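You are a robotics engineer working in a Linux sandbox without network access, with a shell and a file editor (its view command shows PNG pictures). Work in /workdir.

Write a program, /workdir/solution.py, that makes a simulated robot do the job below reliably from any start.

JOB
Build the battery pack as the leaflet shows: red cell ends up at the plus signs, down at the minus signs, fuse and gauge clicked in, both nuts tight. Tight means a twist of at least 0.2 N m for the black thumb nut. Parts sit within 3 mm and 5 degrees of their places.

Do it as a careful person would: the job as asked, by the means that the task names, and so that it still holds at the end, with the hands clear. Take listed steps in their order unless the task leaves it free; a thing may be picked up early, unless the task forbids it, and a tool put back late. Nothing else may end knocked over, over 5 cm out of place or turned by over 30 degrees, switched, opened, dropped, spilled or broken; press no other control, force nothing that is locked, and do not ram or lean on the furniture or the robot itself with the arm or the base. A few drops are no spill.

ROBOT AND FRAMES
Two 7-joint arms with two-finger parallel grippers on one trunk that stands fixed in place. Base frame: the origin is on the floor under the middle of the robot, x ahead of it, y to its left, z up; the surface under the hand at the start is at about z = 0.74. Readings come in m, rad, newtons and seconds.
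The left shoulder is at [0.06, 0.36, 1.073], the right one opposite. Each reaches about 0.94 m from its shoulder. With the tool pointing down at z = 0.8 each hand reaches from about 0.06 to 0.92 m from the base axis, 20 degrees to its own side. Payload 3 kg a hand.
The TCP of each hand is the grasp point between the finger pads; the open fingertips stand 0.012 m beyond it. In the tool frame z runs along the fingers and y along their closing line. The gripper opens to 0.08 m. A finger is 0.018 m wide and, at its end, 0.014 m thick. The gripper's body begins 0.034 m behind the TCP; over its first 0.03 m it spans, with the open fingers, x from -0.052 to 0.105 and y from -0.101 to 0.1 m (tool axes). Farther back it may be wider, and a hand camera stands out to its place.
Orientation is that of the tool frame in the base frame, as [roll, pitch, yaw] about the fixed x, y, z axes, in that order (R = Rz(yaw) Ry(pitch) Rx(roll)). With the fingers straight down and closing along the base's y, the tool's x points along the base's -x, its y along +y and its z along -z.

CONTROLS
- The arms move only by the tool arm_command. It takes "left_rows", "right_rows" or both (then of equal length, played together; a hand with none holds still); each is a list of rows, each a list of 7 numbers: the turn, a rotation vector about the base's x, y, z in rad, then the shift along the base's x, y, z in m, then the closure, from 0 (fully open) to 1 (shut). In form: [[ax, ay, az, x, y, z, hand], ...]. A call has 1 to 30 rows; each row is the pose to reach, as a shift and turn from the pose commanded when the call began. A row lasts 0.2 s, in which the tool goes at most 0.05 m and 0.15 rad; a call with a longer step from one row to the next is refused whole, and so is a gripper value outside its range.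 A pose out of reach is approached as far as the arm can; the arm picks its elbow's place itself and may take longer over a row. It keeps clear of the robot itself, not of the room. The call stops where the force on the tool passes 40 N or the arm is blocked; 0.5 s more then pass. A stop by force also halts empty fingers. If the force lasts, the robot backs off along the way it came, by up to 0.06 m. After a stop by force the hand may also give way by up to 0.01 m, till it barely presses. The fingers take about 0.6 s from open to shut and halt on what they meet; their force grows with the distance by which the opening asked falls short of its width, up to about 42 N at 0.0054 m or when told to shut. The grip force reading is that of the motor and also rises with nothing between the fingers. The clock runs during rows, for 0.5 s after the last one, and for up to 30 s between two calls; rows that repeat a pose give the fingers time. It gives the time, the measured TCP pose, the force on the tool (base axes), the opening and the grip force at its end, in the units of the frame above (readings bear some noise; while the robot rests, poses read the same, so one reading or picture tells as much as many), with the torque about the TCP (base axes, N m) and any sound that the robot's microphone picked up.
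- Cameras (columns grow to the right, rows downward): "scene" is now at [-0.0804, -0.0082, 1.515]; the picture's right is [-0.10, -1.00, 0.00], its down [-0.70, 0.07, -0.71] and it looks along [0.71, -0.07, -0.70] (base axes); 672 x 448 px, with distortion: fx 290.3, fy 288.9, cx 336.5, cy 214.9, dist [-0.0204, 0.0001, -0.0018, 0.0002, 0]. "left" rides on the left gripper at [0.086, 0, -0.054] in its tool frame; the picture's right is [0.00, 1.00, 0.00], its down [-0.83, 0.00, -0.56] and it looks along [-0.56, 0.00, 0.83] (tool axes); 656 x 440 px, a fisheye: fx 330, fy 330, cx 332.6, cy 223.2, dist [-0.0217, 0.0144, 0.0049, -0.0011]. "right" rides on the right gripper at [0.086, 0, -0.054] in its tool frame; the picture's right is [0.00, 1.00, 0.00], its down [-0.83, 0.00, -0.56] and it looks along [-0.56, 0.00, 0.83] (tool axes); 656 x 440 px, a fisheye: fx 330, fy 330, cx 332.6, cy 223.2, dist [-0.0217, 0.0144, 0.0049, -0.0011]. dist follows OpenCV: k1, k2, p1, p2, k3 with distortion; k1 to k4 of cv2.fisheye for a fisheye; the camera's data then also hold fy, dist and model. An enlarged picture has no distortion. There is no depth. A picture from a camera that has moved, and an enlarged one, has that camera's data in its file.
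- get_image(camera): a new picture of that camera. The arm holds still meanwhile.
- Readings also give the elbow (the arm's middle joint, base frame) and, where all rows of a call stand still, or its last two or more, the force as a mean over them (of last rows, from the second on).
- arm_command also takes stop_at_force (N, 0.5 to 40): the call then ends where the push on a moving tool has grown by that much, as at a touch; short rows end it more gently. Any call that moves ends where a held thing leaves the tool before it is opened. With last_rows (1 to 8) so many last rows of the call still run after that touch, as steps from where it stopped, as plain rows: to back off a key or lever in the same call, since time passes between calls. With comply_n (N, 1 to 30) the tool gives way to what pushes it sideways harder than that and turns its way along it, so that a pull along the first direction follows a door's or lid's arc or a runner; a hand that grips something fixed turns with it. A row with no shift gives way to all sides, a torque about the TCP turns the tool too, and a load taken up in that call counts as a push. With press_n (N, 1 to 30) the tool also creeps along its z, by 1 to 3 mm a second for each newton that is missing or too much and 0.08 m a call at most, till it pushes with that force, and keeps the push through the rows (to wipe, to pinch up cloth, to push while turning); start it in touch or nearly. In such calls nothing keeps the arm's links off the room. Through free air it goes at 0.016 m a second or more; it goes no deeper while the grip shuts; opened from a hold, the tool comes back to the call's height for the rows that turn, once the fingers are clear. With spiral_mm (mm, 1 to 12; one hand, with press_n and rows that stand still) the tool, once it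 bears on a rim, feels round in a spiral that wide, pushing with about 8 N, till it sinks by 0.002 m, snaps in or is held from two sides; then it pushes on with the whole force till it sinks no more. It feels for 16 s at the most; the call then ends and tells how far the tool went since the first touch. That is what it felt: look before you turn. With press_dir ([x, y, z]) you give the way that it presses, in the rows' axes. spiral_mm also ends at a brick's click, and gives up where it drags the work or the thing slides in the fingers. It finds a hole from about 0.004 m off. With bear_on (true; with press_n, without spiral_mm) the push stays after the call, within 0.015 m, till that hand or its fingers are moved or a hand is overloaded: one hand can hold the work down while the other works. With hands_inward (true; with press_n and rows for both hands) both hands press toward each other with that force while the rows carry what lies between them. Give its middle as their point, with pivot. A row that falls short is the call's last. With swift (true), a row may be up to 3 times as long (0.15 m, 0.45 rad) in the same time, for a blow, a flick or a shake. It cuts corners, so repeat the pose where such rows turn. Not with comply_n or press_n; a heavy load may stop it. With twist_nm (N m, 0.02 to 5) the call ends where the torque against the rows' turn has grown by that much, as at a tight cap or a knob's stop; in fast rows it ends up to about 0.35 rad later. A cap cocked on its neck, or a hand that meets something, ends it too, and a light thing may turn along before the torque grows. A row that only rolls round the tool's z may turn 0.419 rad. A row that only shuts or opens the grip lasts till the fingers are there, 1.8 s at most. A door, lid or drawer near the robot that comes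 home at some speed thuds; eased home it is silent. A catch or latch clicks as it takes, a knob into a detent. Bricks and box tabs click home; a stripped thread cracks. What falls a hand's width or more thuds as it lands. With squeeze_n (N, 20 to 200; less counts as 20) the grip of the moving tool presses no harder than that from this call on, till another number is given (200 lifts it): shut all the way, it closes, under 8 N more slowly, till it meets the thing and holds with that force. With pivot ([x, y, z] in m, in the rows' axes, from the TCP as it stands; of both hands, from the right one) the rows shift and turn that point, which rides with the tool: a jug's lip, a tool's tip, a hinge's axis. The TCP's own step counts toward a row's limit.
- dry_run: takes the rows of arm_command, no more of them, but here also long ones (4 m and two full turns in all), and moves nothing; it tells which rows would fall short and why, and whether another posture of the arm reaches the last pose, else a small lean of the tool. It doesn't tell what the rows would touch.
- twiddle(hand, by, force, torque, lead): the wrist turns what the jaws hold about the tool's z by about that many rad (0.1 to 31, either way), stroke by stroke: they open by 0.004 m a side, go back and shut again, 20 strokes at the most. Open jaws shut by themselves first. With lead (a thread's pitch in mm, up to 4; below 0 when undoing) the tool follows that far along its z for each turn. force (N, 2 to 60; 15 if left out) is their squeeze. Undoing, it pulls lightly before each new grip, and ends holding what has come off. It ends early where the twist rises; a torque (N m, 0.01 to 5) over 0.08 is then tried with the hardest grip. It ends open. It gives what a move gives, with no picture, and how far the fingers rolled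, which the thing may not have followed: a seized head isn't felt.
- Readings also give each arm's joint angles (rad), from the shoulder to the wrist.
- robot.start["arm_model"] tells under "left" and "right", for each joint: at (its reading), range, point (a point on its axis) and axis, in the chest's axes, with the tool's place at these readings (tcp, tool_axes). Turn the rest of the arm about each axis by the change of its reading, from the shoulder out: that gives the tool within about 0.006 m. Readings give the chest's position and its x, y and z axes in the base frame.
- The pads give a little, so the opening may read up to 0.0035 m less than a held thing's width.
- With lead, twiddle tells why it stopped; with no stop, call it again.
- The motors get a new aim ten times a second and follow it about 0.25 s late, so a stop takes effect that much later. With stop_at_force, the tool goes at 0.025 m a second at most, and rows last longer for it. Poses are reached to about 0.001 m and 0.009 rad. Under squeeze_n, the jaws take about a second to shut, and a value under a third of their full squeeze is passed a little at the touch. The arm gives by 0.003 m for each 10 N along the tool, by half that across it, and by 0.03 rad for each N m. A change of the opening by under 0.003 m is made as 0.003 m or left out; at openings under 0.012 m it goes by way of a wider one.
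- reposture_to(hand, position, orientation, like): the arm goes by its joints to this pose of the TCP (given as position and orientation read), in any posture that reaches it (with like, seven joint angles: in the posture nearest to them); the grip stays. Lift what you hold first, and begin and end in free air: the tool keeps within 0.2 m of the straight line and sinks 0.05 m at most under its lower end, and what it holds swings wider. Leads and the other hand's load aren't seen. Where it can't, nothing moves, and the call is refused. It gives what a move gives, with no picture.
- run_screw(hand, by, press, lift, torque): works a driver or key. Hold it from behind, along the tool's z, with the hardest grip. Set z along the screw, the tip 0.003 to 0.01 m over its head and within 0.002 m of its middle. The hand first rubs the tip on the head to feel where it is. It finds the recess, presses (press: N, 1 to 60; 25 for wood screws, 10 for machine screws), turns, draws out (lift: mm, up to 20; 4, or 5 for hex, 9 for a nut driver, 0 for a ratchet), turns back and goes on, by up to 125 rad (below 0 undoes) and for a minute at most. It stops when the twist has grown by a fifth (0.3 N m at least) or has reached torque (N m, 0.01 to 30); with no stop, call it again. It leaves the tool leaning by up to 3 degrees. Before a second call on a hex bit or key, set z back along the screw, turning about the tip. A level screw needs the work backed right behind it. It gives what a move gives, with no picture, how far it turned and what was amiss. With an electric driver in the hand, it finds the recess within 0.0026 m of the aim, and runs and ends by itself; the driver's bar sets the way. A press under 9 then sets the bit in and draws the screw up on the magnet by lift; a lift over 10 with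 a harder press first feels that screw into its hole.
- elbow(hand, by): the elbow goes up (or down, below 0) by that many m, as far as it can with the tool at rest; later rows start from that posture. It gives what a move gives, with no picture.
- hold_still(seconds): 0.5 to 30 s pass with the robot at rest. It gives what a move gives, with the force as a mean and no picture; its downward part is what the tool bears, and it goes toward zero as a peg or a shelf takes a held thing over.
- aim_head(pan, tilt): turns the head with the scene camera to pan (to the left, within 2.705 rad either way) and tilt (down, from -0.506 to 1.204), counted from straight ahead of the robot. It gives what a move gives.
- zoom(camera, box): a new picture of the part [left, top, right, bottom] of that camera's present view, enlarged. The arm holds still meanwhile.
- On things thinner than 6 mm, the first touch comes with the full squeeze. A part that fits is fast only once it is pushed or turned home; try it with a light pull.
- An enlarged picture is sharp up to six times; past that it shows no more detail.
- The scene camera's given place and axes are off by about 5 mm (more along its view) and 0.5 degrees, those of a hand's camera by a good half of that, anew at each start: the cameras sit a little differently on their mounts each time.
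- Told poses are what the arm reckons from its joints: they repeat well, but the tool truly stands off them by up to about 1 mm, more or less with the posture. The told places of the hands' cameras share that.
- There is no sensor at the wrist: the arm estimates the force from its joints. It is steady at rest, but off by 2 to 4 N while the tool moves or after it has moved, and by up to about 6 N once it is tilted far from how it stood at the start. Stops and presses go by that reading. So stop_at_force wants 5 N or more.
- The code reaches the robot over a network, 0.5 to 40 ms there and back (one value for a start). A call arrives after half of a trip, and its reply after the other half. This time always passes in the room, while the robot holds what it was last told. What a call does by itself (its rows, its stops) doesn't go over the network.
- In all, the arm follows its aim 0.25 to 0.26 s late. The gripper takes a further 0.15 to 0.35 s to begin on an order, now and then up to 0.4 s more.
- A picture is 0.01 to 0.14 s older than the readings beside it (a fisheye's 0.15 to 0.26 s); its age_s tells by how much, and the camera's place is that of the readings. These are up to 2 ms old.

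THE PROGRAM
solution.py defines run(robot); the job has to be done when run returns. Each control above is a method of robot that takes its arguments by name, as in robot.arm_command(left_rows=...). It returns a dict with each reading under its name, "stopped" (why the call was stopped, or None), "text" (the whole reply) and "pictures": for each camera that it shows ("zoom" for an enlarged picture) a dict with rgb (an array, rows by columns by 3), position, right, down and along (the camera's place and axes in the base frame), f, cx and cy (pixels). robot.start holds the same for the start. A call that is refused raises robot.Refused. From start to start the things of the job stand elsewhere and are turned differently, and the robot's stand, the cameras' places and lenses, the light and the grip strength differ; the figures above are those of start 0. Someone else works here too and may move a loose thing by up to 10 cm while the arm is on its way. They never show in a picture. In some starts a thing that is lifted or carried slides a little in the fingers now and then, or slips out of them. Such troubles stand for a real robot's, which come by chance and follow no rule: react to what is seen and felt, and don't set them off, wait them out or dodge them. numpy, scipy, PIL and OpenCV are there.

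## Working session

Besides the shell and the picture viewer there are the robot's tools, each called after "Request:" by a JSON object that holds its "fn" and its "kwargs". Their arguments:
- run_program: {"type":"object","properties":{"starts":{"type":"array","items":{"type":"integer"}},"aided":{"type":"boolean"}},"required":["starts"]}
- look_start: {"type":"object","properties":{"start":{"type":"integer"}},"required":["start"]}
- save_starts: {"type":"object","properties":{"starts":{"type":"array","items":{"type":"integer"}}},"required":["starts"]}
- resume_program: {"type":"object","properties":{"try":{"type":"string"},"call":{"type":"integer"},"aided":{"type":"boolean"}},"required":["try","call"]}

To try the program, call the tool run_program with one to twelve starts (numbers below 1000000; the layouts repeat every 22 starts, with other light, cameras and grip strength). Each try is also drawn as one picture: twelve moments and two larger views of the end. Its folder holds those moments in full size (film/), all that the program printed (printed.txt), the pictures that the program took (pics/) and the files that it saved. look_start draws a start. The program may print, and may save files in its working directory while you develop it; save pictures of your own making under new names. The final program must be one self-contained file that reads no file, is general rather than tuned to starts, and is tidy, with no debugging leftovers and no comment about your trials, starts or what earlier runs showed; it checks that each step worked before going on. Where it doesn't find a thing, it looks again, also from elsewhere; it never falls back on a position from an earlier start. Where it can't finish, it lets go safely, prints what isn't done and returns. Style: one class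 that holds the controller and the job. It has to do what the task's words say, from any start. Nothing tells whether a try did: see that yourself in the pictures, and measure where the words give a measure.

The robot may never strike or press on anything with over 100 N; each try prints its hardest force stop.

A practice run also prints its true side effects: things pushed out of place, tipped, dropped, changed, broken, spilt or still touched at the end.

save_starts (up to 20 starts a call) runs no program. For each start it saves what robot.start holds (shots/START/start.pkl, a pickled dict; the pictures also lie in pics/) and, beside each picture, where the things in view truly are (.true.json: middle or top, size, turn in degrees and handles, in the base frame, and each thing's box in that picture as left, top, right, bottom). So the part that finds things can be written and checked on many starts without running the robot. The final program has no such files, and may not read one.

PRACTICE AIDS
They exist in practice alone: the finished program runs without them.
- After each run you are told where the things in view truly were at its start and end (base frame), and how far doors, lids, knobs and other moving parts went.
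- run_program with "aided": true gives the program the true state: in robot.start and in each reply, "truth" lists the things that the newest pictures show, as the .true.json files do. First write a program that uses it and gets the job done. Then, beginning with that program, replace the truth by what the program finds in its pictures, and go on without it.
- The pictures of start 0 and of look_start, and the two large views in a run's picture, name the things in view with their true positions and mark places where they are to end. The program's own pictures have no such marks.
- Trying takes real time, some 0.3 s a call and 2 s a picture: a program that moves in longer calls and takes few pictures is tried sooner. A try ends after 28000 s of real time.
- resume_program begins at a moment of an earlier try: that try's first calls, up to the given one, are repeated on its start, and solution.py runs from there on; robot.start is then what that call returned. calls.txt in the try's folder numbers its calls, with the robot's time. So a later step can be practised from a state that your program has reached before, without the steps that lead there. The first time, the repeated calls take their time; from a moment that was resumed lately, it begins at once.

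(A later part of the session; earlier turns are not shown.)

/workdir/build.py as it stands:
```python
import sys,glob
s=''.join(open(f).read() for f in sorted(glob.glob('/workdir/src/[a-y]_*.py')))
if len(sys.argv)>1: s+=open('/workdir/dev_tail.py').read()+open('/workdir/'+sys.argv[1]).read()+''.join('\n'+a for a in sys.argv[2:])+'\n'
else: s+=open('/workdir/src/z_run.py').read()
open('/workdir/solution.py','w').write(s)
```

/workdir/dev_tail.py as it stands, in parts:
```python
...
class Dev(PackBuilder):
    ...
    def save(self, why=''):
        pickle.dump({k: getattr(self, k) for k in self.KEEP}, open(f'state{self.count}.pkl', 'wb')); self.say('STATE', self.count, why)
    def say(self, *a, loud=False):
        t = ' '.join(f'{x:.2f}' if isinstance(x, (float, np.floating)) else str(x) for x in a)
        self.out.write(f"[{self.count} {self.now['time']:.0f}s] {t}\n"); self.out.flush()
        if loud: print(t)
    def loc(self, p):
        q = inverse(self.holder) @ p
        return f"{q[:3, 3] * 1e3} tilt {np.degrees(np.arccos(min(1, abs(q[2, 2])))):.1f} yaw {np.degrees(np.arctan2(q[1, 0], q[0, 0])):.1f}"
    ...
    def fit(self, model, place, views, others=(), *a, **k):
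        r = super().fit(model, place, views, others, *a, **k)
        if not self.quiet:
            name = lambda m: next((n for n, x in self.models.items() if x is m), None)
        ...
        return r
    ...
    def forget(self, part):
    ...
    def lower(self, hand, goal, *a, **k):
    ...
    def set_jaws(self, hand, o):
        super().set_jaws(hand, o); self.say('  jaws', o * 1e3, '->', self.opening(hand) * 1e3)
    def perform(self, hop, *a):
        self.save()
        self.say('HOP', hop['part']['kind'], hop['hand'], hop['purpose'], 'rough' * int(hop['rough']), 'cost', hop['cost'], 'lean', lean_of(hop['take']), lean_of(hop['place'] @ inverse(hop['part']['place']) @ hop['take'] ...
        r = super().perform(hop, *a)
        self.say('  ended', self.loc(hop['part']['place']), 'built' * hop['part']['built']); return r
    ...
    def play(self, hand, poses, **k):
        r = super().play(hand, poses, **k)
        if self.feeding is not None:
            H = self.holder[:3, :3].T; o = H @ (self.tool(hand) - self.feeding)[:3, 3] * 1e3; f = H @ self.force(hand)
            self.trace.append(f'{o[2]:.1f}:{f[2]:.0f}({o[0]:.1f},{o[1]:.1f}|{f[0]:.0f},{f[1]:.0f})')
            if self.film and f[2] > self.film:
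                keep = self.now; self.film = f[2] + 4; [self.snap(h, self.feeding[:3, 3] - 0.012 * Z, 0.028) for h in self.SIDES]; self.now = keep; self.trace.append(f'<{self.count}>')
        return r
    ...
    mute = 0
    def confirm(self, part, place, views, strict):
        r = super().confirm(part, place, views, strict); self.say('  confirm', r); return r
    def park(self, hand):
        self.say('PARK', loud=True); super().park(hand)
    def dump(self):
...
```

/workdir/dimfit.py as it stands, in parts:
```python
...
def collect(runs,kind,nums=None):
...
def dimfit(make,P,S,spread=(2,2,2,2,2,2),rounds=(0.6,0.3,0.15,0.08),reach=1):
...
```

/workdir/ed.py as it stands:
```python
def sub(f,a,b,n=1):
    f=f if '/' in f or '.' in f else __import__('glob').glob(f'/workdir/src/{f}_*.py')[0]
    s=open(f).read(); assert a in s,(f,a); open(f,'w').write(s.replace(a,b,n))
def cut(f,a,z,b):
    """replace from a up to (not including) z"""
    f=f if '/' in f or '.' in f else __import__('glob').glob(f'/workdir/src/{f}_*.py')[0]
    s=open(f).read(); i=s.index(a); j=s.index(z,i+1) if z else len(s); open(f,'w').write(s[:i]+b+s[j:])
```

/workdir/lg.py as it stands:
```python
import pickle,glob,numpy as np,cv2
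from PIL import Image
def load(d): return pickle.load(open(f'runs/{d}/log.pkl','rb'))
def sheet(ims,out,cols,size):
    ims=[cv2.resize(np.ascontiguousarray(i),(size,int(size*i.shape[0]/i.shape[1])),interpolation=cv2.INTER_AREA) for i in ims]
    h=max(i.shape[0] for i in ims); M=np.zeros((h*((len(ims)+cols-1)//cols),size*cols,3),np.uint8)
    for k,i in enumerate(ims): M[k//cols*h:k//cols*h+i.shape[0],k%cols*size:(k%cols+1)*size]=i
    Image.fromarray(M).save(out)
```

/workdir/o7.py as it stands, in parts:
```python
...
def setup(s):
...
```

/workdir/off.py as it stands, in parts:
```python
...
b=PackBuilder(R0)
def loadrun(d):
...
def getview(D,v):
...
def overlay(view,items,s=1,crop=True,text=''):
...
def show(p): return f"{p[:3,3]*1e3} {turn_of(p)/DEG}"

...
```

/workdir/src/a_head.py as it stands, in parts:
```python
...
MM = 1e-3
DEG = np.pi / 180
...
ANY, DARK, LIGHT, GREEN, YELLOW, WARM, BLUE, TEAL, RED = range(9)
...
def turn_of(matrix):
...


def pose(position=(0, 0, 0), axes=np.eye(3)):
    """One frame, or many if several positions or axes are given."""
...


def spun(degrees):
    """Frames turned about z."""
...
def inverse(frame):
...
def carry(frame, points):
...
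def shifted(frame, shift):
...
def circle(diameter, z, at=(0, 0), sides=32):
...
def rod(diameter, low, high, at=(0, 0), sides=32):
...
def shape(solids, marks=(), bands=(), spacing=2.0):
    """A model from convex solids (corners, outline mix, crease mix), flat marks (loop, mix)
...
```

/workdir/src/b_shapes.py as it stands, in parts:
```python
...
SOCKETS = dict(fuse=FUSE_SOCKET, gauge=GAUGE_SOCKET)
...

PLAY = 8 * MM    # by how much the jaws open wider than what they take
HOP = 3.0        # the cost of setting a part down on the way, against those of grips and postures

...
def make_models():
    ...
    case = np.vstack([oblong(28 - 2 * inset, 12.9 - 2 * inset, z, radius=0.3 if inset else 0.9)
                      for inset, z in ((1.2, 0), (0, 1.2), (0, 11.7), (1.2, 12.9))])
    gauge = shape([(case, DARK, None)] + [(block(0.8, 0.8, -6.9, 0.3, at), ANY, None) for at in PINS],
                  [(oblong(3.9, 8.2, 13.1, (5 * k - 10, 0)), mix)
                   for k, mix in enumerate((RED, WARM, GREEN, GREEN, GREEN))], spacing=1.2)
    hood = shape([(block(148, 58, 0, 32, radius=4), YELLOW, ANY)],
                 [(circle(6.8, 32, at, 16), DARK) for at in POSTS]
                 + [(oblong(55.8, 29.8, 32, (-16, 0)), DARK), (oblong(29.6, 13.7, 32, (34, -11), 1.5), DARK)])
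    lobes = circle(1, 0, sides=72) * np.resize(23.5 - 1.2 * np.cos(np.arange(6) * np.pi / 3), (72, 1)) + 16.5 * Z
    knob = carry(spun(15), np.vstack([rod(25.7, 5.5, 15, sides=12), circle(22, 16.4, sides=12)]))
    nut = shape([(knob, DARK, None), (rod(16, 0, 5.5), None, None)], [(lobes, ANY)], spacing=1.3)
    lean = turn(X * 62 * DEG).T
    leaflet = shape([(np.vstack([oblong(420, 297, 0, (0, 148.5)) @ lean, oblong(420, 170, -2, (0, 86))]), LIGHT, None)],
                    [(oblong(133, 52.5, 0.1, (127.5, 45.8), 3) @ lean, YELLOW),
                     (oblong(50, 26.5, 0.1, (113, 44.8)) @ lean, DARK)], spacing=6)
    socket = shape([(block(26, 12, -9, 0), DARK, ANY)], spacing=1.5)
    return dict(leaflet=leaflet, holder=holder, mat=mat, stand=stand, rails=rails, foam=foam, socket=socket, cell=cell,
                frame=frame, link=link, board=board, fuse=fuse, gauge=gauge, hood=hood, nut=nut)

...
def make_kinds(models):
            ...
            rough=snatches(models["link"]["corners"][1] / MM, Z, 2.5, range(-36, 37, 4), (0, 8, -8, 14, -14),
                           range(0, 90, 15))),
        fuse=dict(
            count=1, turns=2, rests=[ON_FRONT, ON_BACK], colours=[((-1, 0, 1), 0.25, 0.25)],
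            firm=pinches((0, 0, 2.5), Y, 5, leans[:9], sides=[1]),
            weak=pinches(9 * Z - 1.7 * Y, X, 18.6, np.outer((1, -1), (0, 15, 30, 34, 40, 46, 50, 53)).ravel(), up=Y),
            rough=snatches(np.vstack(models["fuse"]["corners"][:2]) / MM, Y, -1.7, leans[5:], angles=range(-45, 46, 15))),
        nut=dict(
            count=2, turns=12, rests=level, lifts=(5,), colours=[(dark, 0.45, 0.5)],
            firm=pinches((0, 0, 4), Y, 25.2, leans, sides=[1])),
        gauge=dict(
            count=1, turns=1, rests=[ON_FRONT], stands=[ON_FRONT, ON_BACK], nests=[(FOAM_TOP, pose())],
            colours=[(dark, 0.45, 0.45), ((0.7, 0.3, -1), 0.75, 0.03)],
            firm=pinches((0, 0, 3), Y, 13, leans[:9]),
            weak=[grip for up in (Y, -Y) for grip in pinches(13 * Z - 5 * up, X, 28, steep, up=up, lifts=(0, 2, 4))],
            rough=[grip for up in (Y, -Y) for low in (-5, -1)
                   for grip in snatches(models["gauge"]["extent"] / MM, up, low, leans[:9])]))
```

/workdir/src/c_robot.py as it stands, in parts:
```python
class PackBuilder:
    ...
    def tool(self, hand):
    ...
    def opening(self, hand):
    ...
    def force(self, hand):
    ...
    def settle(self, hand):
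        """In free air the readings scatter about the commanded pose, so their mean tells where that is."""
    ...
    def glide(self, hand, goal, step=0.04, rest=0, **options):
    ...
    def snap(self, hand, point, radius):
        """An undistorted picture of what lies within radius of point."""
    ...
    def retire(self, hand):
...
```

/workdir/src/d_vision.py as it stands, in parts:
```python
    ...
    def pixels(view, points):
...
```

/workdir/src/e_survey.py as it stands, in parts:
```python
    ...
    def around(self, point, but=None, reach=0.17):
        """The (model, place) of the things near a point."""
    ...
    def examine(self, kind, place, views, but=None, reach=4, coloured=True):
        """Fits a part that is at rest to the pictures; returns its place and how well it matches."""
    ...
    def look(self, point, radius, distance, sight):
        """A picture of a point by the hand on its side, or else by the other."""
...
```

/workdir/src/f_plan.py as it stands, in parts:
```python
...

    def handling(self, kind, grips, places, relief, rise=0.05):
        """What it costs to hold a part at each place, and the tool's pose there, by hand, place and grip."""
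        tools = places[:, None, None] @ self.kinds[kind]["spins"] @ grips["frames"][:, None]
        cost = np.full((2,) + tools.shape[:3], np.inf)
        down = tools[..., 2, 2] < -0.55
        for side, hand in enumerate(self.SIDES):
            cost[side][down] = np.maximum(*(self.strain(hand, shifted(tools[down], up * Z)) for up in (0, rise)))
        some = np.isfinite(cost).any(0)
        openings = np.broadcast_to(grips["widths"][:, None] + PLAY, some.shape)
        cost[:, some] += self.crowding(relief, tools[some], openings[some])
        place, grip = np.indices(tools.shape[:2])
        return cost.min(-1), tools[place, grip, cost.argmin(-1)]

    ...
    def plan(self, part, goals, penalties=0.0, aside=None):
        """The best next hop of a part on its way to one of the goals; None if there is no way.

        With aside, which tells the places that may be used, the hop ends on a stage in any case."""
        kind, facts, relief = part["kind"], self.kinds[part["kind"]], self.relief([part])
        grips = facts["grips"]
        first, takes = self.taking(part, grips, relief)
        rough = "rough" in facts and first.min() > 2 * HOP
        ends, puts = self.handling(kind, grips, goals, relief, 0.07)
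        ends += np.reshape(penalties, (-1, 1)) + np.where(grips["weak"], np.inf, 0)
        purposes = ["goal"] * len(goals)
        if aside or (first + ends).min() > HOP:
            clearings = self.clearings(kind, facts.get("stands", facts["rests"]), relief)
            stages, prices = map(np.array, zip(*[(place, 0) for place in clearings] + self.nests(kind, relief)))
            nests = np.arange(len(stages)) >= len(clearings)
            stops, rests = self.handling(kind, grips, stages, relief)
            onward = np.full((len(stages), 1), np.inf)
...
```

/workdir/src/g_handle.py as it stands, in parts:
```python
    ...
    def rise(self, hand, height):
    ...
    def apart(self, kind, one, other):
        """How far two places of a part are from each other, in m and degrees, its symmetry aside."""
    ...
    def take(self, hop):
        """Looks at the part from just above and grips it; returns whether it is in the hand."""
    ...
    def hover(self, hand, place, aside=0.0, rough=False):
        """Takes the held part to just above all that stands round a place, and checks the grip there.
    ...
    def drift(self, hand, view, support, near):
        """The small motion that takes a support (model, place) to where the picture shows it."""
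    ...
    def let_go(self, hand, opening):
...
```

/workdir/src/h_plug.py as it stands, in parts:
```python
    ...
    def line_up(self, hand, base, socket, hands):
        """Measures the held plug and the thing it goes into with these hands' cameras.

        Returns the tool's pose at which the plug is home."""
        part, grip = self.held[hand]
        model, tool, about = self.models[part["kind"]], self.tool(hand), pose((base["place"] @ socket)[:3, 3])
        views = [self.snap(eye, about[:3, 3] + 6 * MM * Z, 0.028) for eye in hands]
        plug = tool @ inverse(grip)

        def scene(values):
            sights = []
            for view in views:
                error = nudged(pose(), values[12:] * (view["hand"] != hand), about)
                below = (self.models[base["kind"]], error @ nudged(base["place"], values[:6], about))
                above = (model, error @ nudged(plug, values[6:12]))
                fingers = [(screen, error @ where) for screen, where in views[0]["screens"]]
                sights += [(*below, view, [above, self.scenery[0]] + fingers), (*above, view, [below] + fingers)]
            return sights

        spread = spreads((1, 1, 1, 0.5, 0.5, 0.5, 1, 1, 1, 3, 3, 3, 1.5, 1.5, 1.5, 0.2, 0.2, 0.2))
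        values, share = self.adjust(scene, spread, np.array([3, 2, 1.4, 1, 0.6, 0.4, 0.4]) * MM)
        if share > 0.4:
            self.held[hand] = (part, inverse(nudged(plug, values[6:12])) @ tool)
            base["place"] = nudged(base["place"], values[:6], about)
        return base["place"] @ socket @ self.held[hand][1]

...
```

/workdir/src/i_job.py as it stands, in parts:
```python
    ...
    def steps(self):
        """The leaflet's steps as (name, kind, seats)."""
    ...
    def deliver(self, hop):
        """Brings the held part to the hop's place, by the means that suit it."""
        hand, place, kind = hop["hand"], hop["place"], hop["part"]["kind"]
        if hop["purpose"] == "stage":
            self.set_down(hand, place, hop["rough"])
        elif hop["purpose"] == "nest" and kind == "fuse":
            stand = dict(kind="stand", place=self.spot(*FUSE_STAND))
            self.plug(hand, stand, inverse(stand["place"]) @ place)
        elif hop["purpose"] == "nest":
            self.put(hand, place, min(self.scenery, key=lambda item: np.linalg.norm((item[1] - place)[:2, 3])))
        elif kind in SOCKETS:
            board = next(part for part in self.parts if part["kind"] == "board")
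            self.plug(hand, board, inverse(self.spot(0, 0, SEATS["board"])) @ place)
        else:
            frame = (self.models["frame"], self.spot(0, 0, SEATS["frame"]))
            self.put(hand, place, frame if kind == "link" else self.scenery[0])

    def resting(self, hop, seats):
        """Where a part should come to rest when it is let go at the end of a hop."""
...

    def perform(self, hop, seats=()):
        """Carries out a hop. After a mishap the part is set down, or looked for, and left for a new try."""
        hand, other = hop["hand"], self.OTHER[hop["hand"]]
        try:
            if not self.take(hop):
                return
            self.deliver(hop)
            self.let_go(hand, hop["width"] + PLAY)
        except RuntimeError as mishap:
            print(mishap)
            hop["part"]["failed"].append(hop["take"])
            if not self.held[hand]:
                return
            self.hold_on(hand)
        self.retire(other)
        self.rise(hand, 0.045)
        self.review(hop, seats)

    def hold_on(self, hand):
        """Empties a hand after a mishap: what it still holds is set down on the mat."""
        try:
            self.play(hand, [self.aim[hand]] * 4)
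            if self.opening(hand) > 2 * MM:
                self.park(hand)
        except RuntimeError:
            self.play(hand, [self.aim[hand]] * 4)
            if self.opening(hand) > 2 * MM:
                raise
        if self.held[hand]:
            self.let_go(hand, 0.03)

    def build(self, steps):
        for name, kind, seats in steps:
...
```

```bash
cd /workdir; export OMP_NUM_THREADS=1; cat off.py | head -60; cat dimfit.py; cat p6.py; cat vf.py
```

```text
import pickle,json,glob,time,sys
from PIL import Image
from lg import sheet
exec(''.join(open(f).read() for f in sorted(glob.glob('/workdir/src/[a-y]_*.py'))))
np.set_printoptions(precision=2,suppress=True,linewidth=170)
class R0: start=pickle.load(open('/workdir/shots/0/start.pkl','rb'))
b=PackBuilder(R0)
def loadrun(d):
    d=glob.glob('/workdir/runs/*'+d)[0] if not d.startswith('/') else d
    D=pickle.load(open(d+'/dump.pkl','rb'));D['dir']=d
    D['pics']=[(f[:-4]+'png',json.load(open(f))) for f in sorted(glob.glob(d+'/pics/*_zoom.json'))]
    return D
def getview(D,v):
    if isinstance(v,int): v=min(D['views'],key=lambda w:abs(w['number']-v))
    f=min(D['pics'],key=lambda p:np.linalg.norm(p[1]['position']-v['told'][:3,3])*1e3+abs(p[1]['f']-v['f'])+abs(p[1]['cx']-v['centre'][0])+abs(p[1]['cy']-v['centre'][1])+100*abs(p[1].get('age_s',0)-v.get('age',0)))[0]
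    rgb=np.array(Image.open(f).convert('RGB'))
    fingers=[(b.finger,v['tool']@side@pose(Y*v['width']/2)) for side in spun([0,180])]
    return dict(v,rgb=rgb,log=np.log(rgb.astype(np.float32)+12),screens=fingers+[(b.palm,v['tool'])])
def overlay(view,items,s=1,crop=True,text=''):
    im=cv2.resize((255*(view['rgb']/255.)**.75).astype(np.uint8),None,fx=s,fy=s,interpolation=cv2.INTER_CUBIC);U=[]
    for m,p,*o in items:
        l=b.outline(b.models[m] if isinstance(m,str) else m,p,view,*o)
        if len(l['point'])==0: continue
        b.seek_edges(view,l,2.5);U.append(l['pixel'])
        for u,f in zip(l['pixel'],l['found']):
            cv2.circle(im,tuple(np.round(((u+.5)*s-.5)*16).astype(int)),14,(0,255,0) if abs(f).min()<1.2 else (255,0,255),-1,cv2.LINE_AA,4)
    if crop and U:
        U=np.vstack(U)*s;c=(U.min(0)+U.max(0))/2;h=(U.max(0)-U.min(0)).max()/2+25
        im=cv2.getRectSubPix(im,(int(2*h),int(2*h)),tuple(map(float,c)))
    if text: cv2.putText(im,text,(4,int(im.shape[0]*.06)),0,im.shape[0]/600,(255,255,0),1+im.shape[0]//500)
    return im
def show(p): return f"{p[:3,3]*1e3} {turn_of(p)/DEG}"

def recal(D):
    """redo the calibration offline; returns the survey views"""
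    b.holder=D['holder'];b.skew={h:pose() for h in b.SIDES};b.leaflet=(b.models['foam'],pose());out=[]
    for hand in('right','left'):
        it=iter([v for v in D['views'][1:] if v['hand']==hand and 'tag' not in v][:4])
        def lf(*a):
            v=getview(D,next(it));v['pose']=v['told'];return v
        b.look_from=lf;b.calibrate(hand);out.append(f"{hand} {show(b.holder)} skew {show(b.skew[hand])}")
    V=[getview(D,v) for v in D['views'] if 'tag' in v]
    for v in V: v['pose']=v['told']@b.skew[v['hand']]
    return V,out
exec(open('off.py').read())
def collect(runs,kind,nums=None):
    S=[]
    for r in runs:
        D=loadrun(r);best={}
        for f in D['fits']:
            if f['kind']==kind and len(f['view'])==1 and (nums is None or f['view'][0] in nums):
                n=f['view'][0]
                if n not in best or f['share']>best[n]['share']: best[n]=f
        S+=[(getview(D,n),f['place'],[(b.models[m],p) for m,p in f['others']]) for n,f in best.items() if f['share']>.4]
    return S
def dimfit(make,P,S,spread=(2,2,2,2,2,2),rounds=(0.6,0.3,0.15,0.08),reach=1):
    S=[list(s) for s in S]
    def score(P,keep=False):
        m=make(**P);t=[]
        for s in S:
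            p,sh=b.fit(m,s[1],[s[0]],s[2],spread,reach if keep else 0.4);t.append(sh)
            if keep: s[1]=p
        return np.mean(t)
    for step in rounds:
        score(P,True);best=score(P)
        for k in P:
            for sg in(1,-1):
                moved=False
                while True:
                    Q=dict(P);Q[k]=round(P[k]+sg*step,2);sc=score(Q)
                    if sc>best+.001: best,P,moved=sc,Q,True
                    else: break
                if moved: break
        print(step,round(best,3),P,flush=True)
    return P
exec(open('dimfit.py').read())
def make(L=18.2,W=4.6,HL=19.2,HW=5.2,h0=9.6,H=12.4,bv=.5,mx=6.9,ml=1.8,mw=1.8,pl=-6.9):
    return shape([(block(L, W, 0, h0+.6, bevel=0.3), BLUE, None), (block(HL, HW, h0, H, bevel=bv), BLUE, None)]
                 + [(block(5.25, 0.7, pl, 0.3, at), ANY, None) for at in BLADES],[(oblong(ml,mw,H+.05,(k*mx,0)),WARM) for k in (1,-1)], spacing=0.8)
S=collect(['024_start8'],'fuse',(331,337,342,345))+collect(['023_start8'],'fuse',(283,290,295,298,305,313,314,328,399))
print([s[0]['number'] for s in S])
P=dimfit(make,dict(L=18.2,W=4.6,HL=19.2,HW=5.2,H=12.4,bv=.5,mx=6.9,ml=1.8,mw=1.8,pl=-6.9),S,(2,2,2,3,3,3),rounds=(.3,.2,.1),reach=1.4)
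m=make(**P);ims=[]
for v,p,o in S[:8]:
    q,s=b.fit(m,p,[v],o,(2,2,2,3,3,3),2);ims.append(overlay(v,[(m,q,o)],2,text=f'{s:.2f} {(q-p)[:3,3]*1e3}'))
sheet(ims,'v/a.png',4,400)
# vf.py RUN view[,view..] [cols size] : overlays of the fits made on those views
exec(open('off.py').read())
D=loadrun(sys.argv[1]);ims=[]
for n in map(int,sys.argv[2].split(',')):
    v=getview(D,n);best={}
    for f in D['fits']:
        if n in f['view'] and f['kind'] and (f['kind'] not in best or f['share']>best[f['kind']]['share']): best[f['kind']]=f
    items=[(k,f['place'],[(b.models[m],p) for m,p in f['others']]) for k,f in best.items()]
    ims.append(overlay(v,items,2,crop=len(sys.argv)>5,text=f"{n} "+' '.join(f"{k} {f['share']:.2f}" for k,f in best.items())))
sheet(ims,'v/a.png',int(sys.argv[3]) if len(sys.argv)>3 else 3,int(sys.argv[4]) if len(sys.argv)>4 else 600)
```

```bash
cd /workdir; export OMP_NUM_THREADS=1; cat > p6.py <<'E'
exec(open('dimfit.py').read())
def make(D=25.7,low=5.5,H=16.4,TD=23.5,amp=1.2,BD=24.6,bamp=1.2,ring=15,C=16,sh=15):
    wave=lambda d,a,z: circle(1,0,sides=72)*np.resize(d-a*np.cos(np.arange(6)*np.pi/3),(72,1))+z*Z
    knob=carry(spun(15),np.vstack([rod(D,low+.5,sh,sides=12),circle(TD-1.5,H-.1,sides=12)]))
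    m=shape([(knob,DARK,None),(rod(C,0,low+.5),WARM,None)],[(wave(TD,amp,H),ANY),(circle(ring,H),ANY)],[],spacing=1.3)
    return m
D=loadrun('025_start8')
S=collect(['025_start8'],'nut')
for n in (427,429,431):
    v=getview(D,n);best=max((b.fit(b.models['nut'],pose((.6752,-.112,.858+(n==427)*.003))@spun(a),[v],(),(2,2,2,.5,.5,8),3) for a in (0,10,20)),key=lambda r:r[1]);S.append((v,best[0],[]));print(show(best[0]),best[1])
P=dimfit(make,dict(D=25.7,low=5.5,H=16.4,TD=23.5,amp=1.2,ring=15,C=16,sh=15),S,(1,1,.5,.3,.3,3),rounds=(.6,.3,.15),reach=1.4)
m=make(**P);ims=[]
for v,p,o in S[:8]:
    q,s=b.fit(m,p,[v],o,(2,2,2,.3,.3,3),2);ims.append(overlay(v,[(m,q,o)],2,text=f'{s:.2f} {(q-p)[:3,3]*1e3}'))
sheet(ims,'v/a.png',3,480)
E
time python p6.py
```

```text
[ 675.94 -112.41  860.86] [-0.02  0.09 20.48] 0.4992714845130937
[ 676.02 -112.61  858.43] [-0.    0.07 20.17] 0.5073719767385613
[ 674.98 -113.3   859.39] [ 0.39 -0.62  4.27] 0.5144992077775019
0.6 0.62 {'D': 26.3, 'low': 5.5, 'H': 16.4, 'TD': 23.5, 'amp': 1.2, 'ring': 15, 'C': 16.6, 'sh': 15.6}
0.3 0.677 {'D': 26.3, 'low': 5.5, 'H': 16.4, 'TD': 23.5, 'amp': 1.2, 'ring': 15, 'C': 16.6, 'sh': 15.6}
0.15 0.677 {'D': 26.3, 'low': 5.5, 'H': 16.4, 'TD': 23.5, 'amp': 1.2, 'ring': 15, 'C': 16.6, 'sh': 15.6}
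real	0m4.871s
user	0m4.571s
sys	0m0.224s
```

View /workdir/v/a.png

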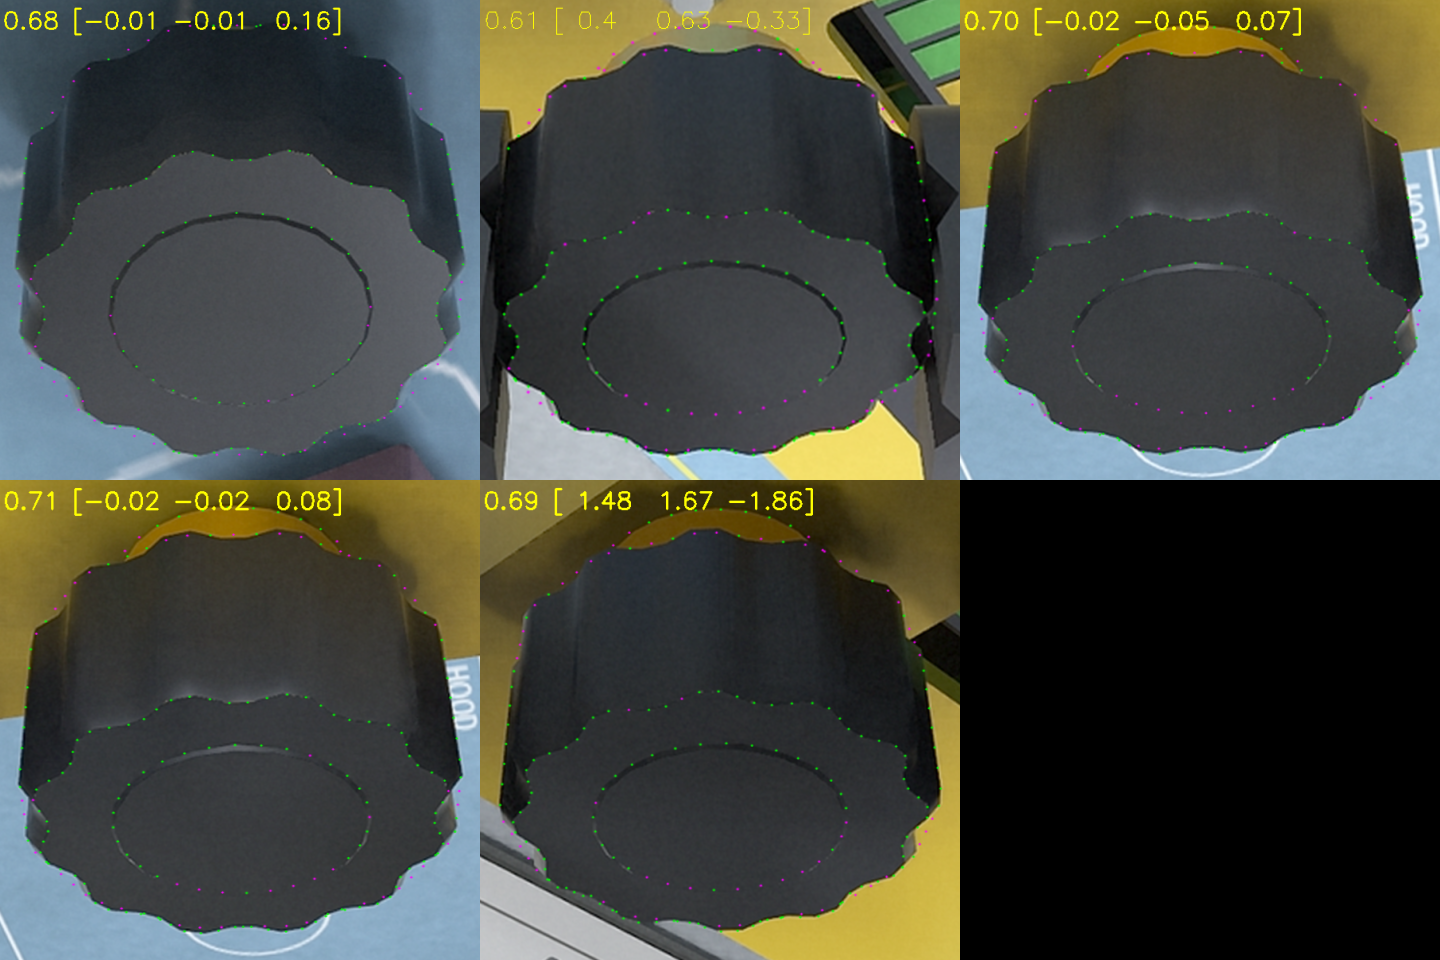

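```bash
cd /workdir; export OMP_NUM_THREADS=1; cat o7.py o8.py; ls v | head -40
```

```text
exec(open('off.py').read())
C=pickle.load(open('surveys.pkl','rb'))
NAMES={'pack cell':'cell','cell frame':'frame','link plate':'link','protection board':'board','pack hood':'hood','pack fuse':'fuse','gauge module':'gauge','black thumb nut':'nut'}
def truth(s): return json.load(open(glob.glob(f'shots/{s}/pics/*scene*.true.json')[0]))['things']
def setup(s):
    c=C[s];b.holder=c['holder'];b.skew=c['skew'];b.parts=[];b.mat_colour={};b.leaflet=(b.models['foam'],pose());b.lay_out()
    V=[dict(v,log=np.log(v['rgb'].astype(np.float32)+12),screens=[(b.finger,v['tool']@side@pose(Y*v['width']/2)) for side in spun([0,180])]+[(b.palm,v['tool'])]) for v in c['views']]
    return V
def report(s):
    T=truth(s);out=[]
    for p in b.parts:
        c=carry(p['place'],b.kinds[p['kind']]['middle']);t=min((t for t in T if NAMES[t['name']]==p['kind']),key=lambda t:np.linalg.norm(t['centre']-c))
        e=np.linalg.norm(t['centre']-c)*1e3;yaw=np.arctan2(p['place'][1,0],p['place'][0,0])/DEG;n=b.kinds[p['kind']]['turns'];ey=(yaw-t['yaw']+180/n)%(360/n)-180/n
        bad=(e>4 or (n<10 and abs(ey)>4) or (p['kind']=='cell' and (p['place'][2,2]<0)!=(t['tilt']>90))) and not(p['kind']=='nut' and e>20)
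        out.append(f"{p['kind'][:2]}{p['match']:.2f}"+(f"!!({e:.0f},{ey:.0f})" if bad else ''))
    print(s,' '.join(out),'MISSING',b.missing())
if __name__=='__main__':
  W={}
  for s in map(int,sys.argv[1:]):
    V=setup(s);t=time.time();b.find_leaflet([V[0],V[4]]);t1=time.time();notes={}
    b.study=lambda k,p:(notes.setdefault(k,[]).append(1),(p,.46))[1]
    b.scan(V);report(s);print('   leaflet',(inverse(b.holder)@b.leaflet[1])[:3,3]*1e3,notes,round(time.time()-t1))
    pickle.dump(dict(holder=b.holder,parts=b.parts,leaflet=b.leaflet[1]),open(f'v/world{s}.pkl','wb'))
def truepose(t):
    k=NAMES[t['name']];R=turn(Z*t['yaw']*DEG)
    if k in('fuse','gauge'): R=R@ON_FRONT[:3,:3]
    if k=='cell' and t['tilt']>90: R=R@FLIPPED[:3,:3]
    return k,pose(t['centre']-R@b.kinds[k]['middle'],R)
__name__='x';exec(open('o7.py').read())
def truepose(t):
    k=NAMES[t['name']];R=turn(Z*t['yaw']*DEG)
    if k in('fuse','gauge'): R=R@ON_FRONT[:3,:3]
    if k=='cell' and t['tilt']>90: R=R@FLIPPED[:3,:3]
    return k,pose(t['centre']-R@b.kinds[k]['middle'],R)
S={};ims=[]
for s in range(11):
    V=setup(s);b.parts=[dict(kind=k,place=p) for k,p in map(truepose,truth(s))]
    for part in b.parts:
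        k=part['kind'];m=b.models[k];o=b.around(part['place'][:3,3],part);best=0
        for v in V:
            if len(b.outline(m,part['place'],v,o)['point'])<0.6*len(b.outline(m,part['place'],dict(v,screens=[]))['point'])+20: continue
            u=b.pixels(v,carry(part['place'],m['extent']))
            if u.min()<0 or u.max()>655: continue
            p,sh=b.fit(m,part['place'],[v],o,(6,6,3,5,5,8),6 if k=='board' else 3)
            b.tinted(v,k);f=b.footprint(v,[(m,p)])*(1-b.footprint(v,o+v['screens']))
            if f.sum()<100: continue
            d=((v['log']-b.mat_colour[v['hand']])@MIXES[b.kinds[k]['colour'][0]])[f>0]
            S.setdefault(k,[]).append([sh,*np.percentile(d,[25,50,75])])
            if sh<.55: ims.append(overlay(v,[(k,p,o)],2,text=f'{s} {k} {sh:.2f}'))
    v=V[1];d=(v['log']-b.mat_colour[v['hand']]);print(s,'table',np.median(d[:,:150],(0,1))@MIXES.T,'mat',np.exp(b.mat_colour['right'])-12)
for k,a in S.items(): print(k,len(a),'min',np.min(a,0),'med',np.median(a,0),'max',np.max(a,0))
if ims: sheet(ims[:24],'v/a.png',6,260)
a.png
b.png
o1.txt
world0.pkl
world1.pkl
world10.pkl
world2.pkl
world3.pkl
world4.pkl
world5.pkl
world6.pkl
world7.pkl
world8.pkl
world9.pkl
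```

```bash
cd /workdir; export OMP_NUM_THREADS=1; cat > p7.py <<'E'
__name__='x';exec(open('o7.py').read())
wave=lambda d,a,z: circle(1,0,sides=72)*np.resize(d-a*np.cos(np.arange(6)*np.pi/3),(72,1))+z*Z
knob=lambda D,lo,sh:carry(spun(15),np.vstack([rod(D,lo,sh,sides=12),circle(22,16.3,sides=12)]))
M=dict(old=b.models['nut'],
 a=shape([(knob(26.2,6,15.5),DARK,None),(rod(16.5,0,6),WARM,None)],[(wave(23.5,1.2,16.4),ANY),(circle(15,16.4),ANY)],spacing=1.3),
 b=shape([(knob(26.2,6,15.5),DARK,None),(rod(16.5,0,6),None,None)],[(wave(23.5,1.2,16.4),ANY)],spacing=1.3),
 c=shape([(knob(25.8,6,15.3),DARK,None),(rod(16.5,0,6),None,None)],[(wave(23.5,1.2,16.4),ANY),(circle(15,16.4),ANY)],spacing=1.3),
 d=shape([(knob(24,6,15.3),None,None),(rod(16.5,0,6),None,None)],[(wave(23.5,1.2,16.4),ANY),(circle(15,16.4),ANY)],[(wave(25,1.2,5.8),-Z,DARK)],spacing=1.3))
R={k:[] for k in M}
for s in range(11):
    V=setup(s);W=pickle.load(open(f'v/world{s}.pkl','rb'));b.parts=W['parts']
    for p in [p for p in b.parts if p['kind']=='nut']:
        for k,m in M.items():
            b.models['nut']=m
            R[k].append(max(b.examine('nut',p['place']@spun(a),[v],p,3)[1] for v in V for a in (0,15) if abs(b.pixels(v,p['place'][:3,3])-328).max()<310))
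for k in R: print(k,np.mean(R[k]).round(2),np.sort(R[k]))
E
time python p7.py
```

```text
old 0.83 [0.73 0.8  0.8  0.81 0.81 0.81 0.82 0.83 0.83 0.83 0.83 0.84 0.84 0.85 0.85 0.86 0.86 0.86 0.87 0.87 0.87 0.89]
a 0.64 [0.56 0.58 0.59 0.6  0.6  0.61 0.62 0.62 0.62 0.64 0.64 0.64 0.65 0.65 0.65 0.66 0.67 0.67 0.67 0.68 0.68 0.69]
b 0.81 [0.72 0.75 0.76 0.77 0.77 0.77 0.78 0.78 0.8  0.8  0.8  0.82 0.82 0.83 0.84 0.84 0.85 0.85 0.85 0.86 0.86 0.87]
c 0.67 [0.57 0.64 0.64 0.64 0.65 0.65 0.66 0.66 0.67 0.67 0.67 0.67 0.68 0.68 0.68 0.68 0.68 0.69 0.69 0.69 0.7  0.72]
d 0.58 [0.47 0.53 0.55 0.56 0.56 0.56 0.56 0.57 0.57 0.57 0.57 0.58 0.58 0.58 0.58 0.58 0.59 0.59 0.61 0.63 0.64 0.65]
real	0m13.069s
user	0m12.765s
sys	0m0.292s
```

```bash
cd /workdir; export OMP_NUM_THREADS=1; cat > /tmp/e.py <<'E'
import sys; sys.path.insert(0,'/workdir')
from ed import *
sub('b','rod(25.7, 5.5, 15, sides=12), circle(22, 16.4, sides=12)','rod(26, 5.8, 15.4, sides=12), circle(22, 16.3, sides=12)')
sub('b','(rod(16, 0, 5.5), None, None)], [(lobes','(rod(16.5, 0, 5.8), None, None)], [(lobes')
sub('b','+ 16.5 * Z','+ 16.4 * Z')
sub('b','count=2, turns=12, rests=level, lifts=(5,),','count=2, turns=12, rests=level, lifts=(THREAD,),')
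sub('b','''
PLAY = 8''','''THREAD = 6.2     # how far a nut runs down its post, at 1 mm a turn

STROKE = 120     # by how many degrees a nut is turned with one grip
PLAY = 8''')
sub('f','def handling(self, kind, grips, places, relief, rise=0.05):','def handling(self, kind, grips, places, relief, rise=0.05, sweep=0):')
sub('f','''there, by hand, place and grip."""''','''there, by hand, place and grip.

        With sweep, the hand must be able to turn the part through that many degrees there."""''')
sub('f','''        place, grip = np.indices''','''        cost = ndimage.maximum_filter1d(cost, 1 + sweep * self.kinds[kind]["turns"] // 360, mode="wrap")
        place, grip = np.indices''')
sub('f','self.handling(kind, grips, goals, relief, 0.07)','self.handling(kind, grips, goals, relief, *((0.03, STROKE) if kind == "nut" else (0.07, 0)))')
open('/workdir/src/h_plug.py','a').write('''
    # ------------------------------------------------------------ screwing on

    def screw_on(self, hand, place, opening):
        """Sets the held nut on its post and turns it about that, stroke by stroke, until it is tight."""
        arc = np.linspace(0, STROKE, 17)
        view, height = self.hover(hand, place @ spun(STROKE / 2))
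        tools = self.drift(hand, view, self.scenery[0], place[:3, 3]) @ place @ spun(STROKE / 2 - arc) @ self.held[hand][1]
        self.glide(hand, shifted(tools[0], height * Z), 0.02, rest=1)
        self.settle(hand)
        if self.lower(hand, shifted(tools[0], -4 * MM * Z), MM, 5) < 1.5 * MM:
            raise RuntimeError("the nut has missed its post")
        tools = shifted(tools, (self.tool(hand)[2, 3] - tools[0, 2, 3] - 0.8 * MM) * Z)
        turned, stops = 0.0, 0
        for stroke in range(30):
            poses = shifted(tools, -np.outer(np.minimum((turned + arc) / 360, THREAD - 1), MM * Z))
            stop = self.play(hand, poses[1:], twist_nm=0.32 if stroke < 24 else 0.22)
            reached = np.linalg.norm(poses - self.tool(hand), axis=(1, 2)).argmin()
            turned, stops = turned + arc[reached], stops + 1 if "twist" in str(stop) else 0
            self.let_go(hand, opening)
            if stops >= 2 and turned > 360 * (THREAD - 1.5):
                return
            self.play(hand, poses[reached::-1])
            self.set_jaws(hand, 0)
            if self.opening(hand) < 0.02:
                break
        self.set_jaws(hand, opening)
        raise RuntimeError("the nut does not get tight")
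''')
sub('g','''        part, grip = self.held[hand]
        part["place"], self.held[hand] = self.tool(hand) @ inverse(grip), None
''','''        if self.held[hand]:
            part, grip = self.held[hand]
            part["place"], self.held[hand] = self.tool(hand) @ inverse(grip), None
''')
sub('i','''        elif kind in SOCKETS:''','''        elif kind == "nut":
            self.screw_on(hand, place, hop["width"] + PLAY)
        elif kind in SOCKETS:''')
cut('i','    def confirm(','    def perform(','''    def locate(self, part, place, views):
        """Fits a part that has just been let go near this place; returns where it is and how well that matches."""
        kind, loosely = part["kind"], len(views) > 1
        spread = (2, 2, 3 if loosely else 0.4, 2 + 3 * loosely, 2 + 3 * loosely, 0.01 if kind == "cell" else 4)
        guesses = [place] + [part["place"]] * loosely
        if kind == "nut":
            guesses = [guess @ turned for guess in guesses for turned in spun([0, 10, 20])]
        others = self.around(place[:3, 3], part)
        return max((self.fit(self.models[kind], guess, views, others, spread, finest=0.6 if kind == "nut" else 0.3)
                    for guess in guesses), key=lambda finding: finding[1])

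    def review(self, hop, seats, delivered):
        """Looks at how the part has come to lie; it counts as built only if it is seen in its seat."""
        part, kind = hop["part"], hop["part"]["kind"]
        place = self.resting(hop, seats) if delivered else part["place"]
        middle, radius = self.middle(kind, place), self.kinds[kind]["radius"] + 0.012
        found, match = self.locate(part, place, [self.snap(hop["hand"], middle, radius)])
        if match < 0.45 or not self.sits(kind, found, place):
            views = [self.look(middle, radius, 0.2, (0.45, side, -1)) for side in (0.55, -0.55)]
            found, match = self.locate(part, place, list(filter(None, views))) if any(views) else (found, match)
        if match < 0.4:
            self.forget(part)
        else:
            part.update(place=found, built=delivered and hop["purpose"] == "goal" and self.sits(kind, found, place))

    def sits(self, kind, place, seat):
        moved, turned = self.apart(kind, place, seat)
        return moved < 2.5 * MM and turned < 4

''')
cut('i','    def perform(','    def hold_on(','''    def perform(self, hop, seats=()):
        """Carries out a hop. After a mishap the part is set down, or looked for, and left for a new try."""
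        hand, taken, delivered = hop["hand"], False, False
        try:
            taken = self.take(hop)
            if taken:
                self.deliver(hop)
                self.let_go(hand, hop["width"] + PLAY)
                delivered = True
        except RuntimeError as mishap:
            print(mishap)
            hop["part"]["failed"].append(hop["take"])
            if self.held[hand]:
                self.hold_on(hand)
        if taken:
            self.retire(self.OTHER[hand])
            self.rise(hand, 0.045)
            self.review(hop, seats, delivered)

''')
sub('i','''        if self.held[hand]:
            self.let_go(hand, 0.03)''','''        self.let_go(hand, self.opening(hand) + 0.03 * bool(self.held[hand]))''')
cut('dev_tail.py','    def confirm(','    def park(','''    def locate(self, part, place, views):
        self.mute = 1; r = super().locate(part, place, views); self.mute = 0
        self.say('  locate v', *[v['number'] for v in views], r[1], self.loc(r[0]), 'off', self.apart(part['kind'], r[0], place)[0] * 1e3); return r
    def screw_on(self, *a):
        self.screwing = []
        try: super().screw_on(*a)
        finally: self.say('  strokes', ' '.join(self.screwing)); self.screwing = None
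    screwing = None
''')
sub('dev_tail.py','''        if self.feeding is not None:''','''        if self.screwing is not None and 'twist_nm' in k:
            f = self.force(hand); self.screwing.append(f"{self.now[hand + '_ft_torque'][2]:.2f}({np.hypot(*f[:2]):.0f},{f[2]:.0f})" + (f"!{np.linalg.norm(turn_of(inverse(poses[0]) @ self.tool(hand))) / DEG:.0f}" if r else ''))
        if self.feeding is not None:''')
sub('dev_tail.py','''super().set_jaws(hand, o); self.say(''','''super().set_jaws(hand, o); self.screwing or self.say(''')
E
python /tmp/e.py
cat > t9.py <<'E'
def run(robot):
    b=Dev(robot,'/workdir/runs/023_start8/state412.pkl')
    try:
        b.build(b.steps()[8:])
    except Exception: traceback.print_exc()
    b.save('end');b.dump();b.say('real',time.time()-b.t0,loud=True)
E
python build.py t9.py; sed -n '/def hold_on/,/def build/p' src/i_job.py
```

```text
    def hold_on(self, hand):
        """Empties a hand after a mishap: what it still holds is set down on the mat."""
        try:
            self.play(hand, [self.aim[hand]] * 4)
            if self.opening(hand) > 2 * MM:
                self.park(hand)
        except RuntimeError:
            self.play(hand, [self.aim[hand]] * 4)
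            if self.opening(hand) > 2 * MM:
                raise
        self.let_go(hand, self.opening(hand) + 0.03 * bool(self.held[hand]))

    def build(self, steps):
```

Request:
{"fn": "resume_program", "kwargs": {"try": "023_start8", "call": 412}}

```text
start 8: the program ran to its end; ended at 1256 s after 312 calls; force stops 0; side effects: none; picture: runs/029_start8/film.png
truly, at the start (base frame, m): pack cell middle [0.488, 0.271, 0.78], turned 107.0 degrees; pack cell middle [0.55, 0.231, 0.78], turned -90.0 degrees; pack cell middle [0.55, 0.177, 0.78], turned -90.0 degrees; pack cell middle [0.566, 0.097, 0.78], turned 4.0 degrees; pack cell middle [0.612, 0.285, 0.78], turned -90.0 degrees; pack cell middle [0.612, 0.231, 0.78], turned -90.0 degrees; pack cell middle [0.637, 0.164, 0.78], turned 173.0 degrees; pack cell middle [0.612, 0.123, 0.78], turned -90.0 degrees; cell frame middle [0.708, 0.204, 0.758], turned -90.0 degrees; link plate middle [0.585, 0.033, 0.753], turned -42.0 degrees; link plate middle [0.756, 0.071, 0.753], turned -91.0 degrees; protection board middle [0.532, -0.405, 0.758], turned 68.0 degrees; pack hood middle [0.728, -0.285, 0.764], turned -90.0 degrees; pack fuse middle [0.65, -0.25, 0.751], turned 49.0 degrees; gauge module middle [0.702, -0.393, 0.754], turned 70.0 degrees; black thumb nut middle [0.627, -0.329, 0.756], turned 28.0 degrees
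truly, at the end (base frame, m): pack cell middle [0.664, -0.013, 0.786], turned 92.0 degrees; pack cell middle [0.664, -0.037, 0.786], turned -105.0 degrees; pack cell middle [0.664, -0.085, 0.786], turned -60.0 degrees; pack cell middle [0.664, -0.061, 0.786], turned 158.0 degrees; cell frame middle [0.676, -0.049, 0.818], turned 90.0 degrees; protection board middle [0.676, -0.049, 0.836], turned -90.0 degrees; pack hood middle [0.676, -0.049, 0.842], turned -90.0 degrees; black thumb nut middle [0.675, -0.111, 0.866], turned 46.0 degrees; black thumb nut middle [0.727, -0.444, 0.749], turned -111.0 degrees; cell cradle middle [0.675, -0.049, 0.806], turned -90.0 degrees; pack kit board middle [0.65, -0.05, 0.755], turned -90.0 degrees
[543] the nut does not get tight
[549] FORGET nut [ 61.9   1.6 115.8] tilt 0.0 yaw 29.8
Traceback (most recent call last):
  File "solution.py", line 1675, in run
    b.build(b.steps()[8:])
    ~~~~~~~^^^^^^^^^^^^^^^
  File "solution.py", line 1552, in build
    self.perform(hop, seats)
    ~~~~~~~~~~~~^^^^^^^^^^^^
  File "solution.py", line 1623, in perform
    r = super().perform(hop, *a)
  File "solution.py", line 1531, in perform
    self.review(hop, seats, delivered)
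    ~~~~~~~~~~~^^^^^^^^^^^^^^^^^^^^^^^
  File "solution.py", line 1506, in review
    self.forget(part)
    ~~~~~~~~~~~^^^^^^
  File "solution.py", line 1610, in forget
    self.say('FORGET', part['kind'], self.loc(part['place']), loud=True); super().forget(part)
                                                                          ~~~~~~~~~~~~~~^^^^^^
  File "solution.py", line 1158, in forget
    self.seek(self.middle(part["kind"], part["place"]) * [1, 1, 0] + MAT_TOP * Z)
    ~~~~~~~~~^^^^^^^^^^^^^^^^^^^^^^^^^^^^^^^^^^^^^^^^^^^^^^^^^^^^^^^^^^^^^^^^^^^^
  File "solution.py", line 1038, in seek
    self.scan([view for view in [self.look(point, 0.15, 0.28, sight)] if view])
                                 ~~~~~~~~~^^^^^^^^^^^^^^^^^^^^^^^^^^
  File "solution.py", line 973, in look
    view = None if self.held[hand] else self.look_from(hand, point, radius, distance, sight)
                                        ~~~~~~~~~~~~~~^^^^^^^^^^^^^^^^^^^^^^^^^^^^^^^^^^^^^^
  File "solution.py", line 640, in look_from
    self.travel(hand, tools[cost.argmin()], 0.08)
    ~~~~~~~~~~~^^^^^^^^^^^^^^^^^^^^^^^^^^^^^^^^^^
  File "solution.py", line 615, in travel
    raise RuntimeError(f"the {hand} hand was stopped on its way: {stop}")
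RuntimeError: the right hand was stopped on its way: stopped in row 15 (right hand): the arm was blocked (forearm on something outside); the commanded pose is now the measured one
[724] real 615.42
```

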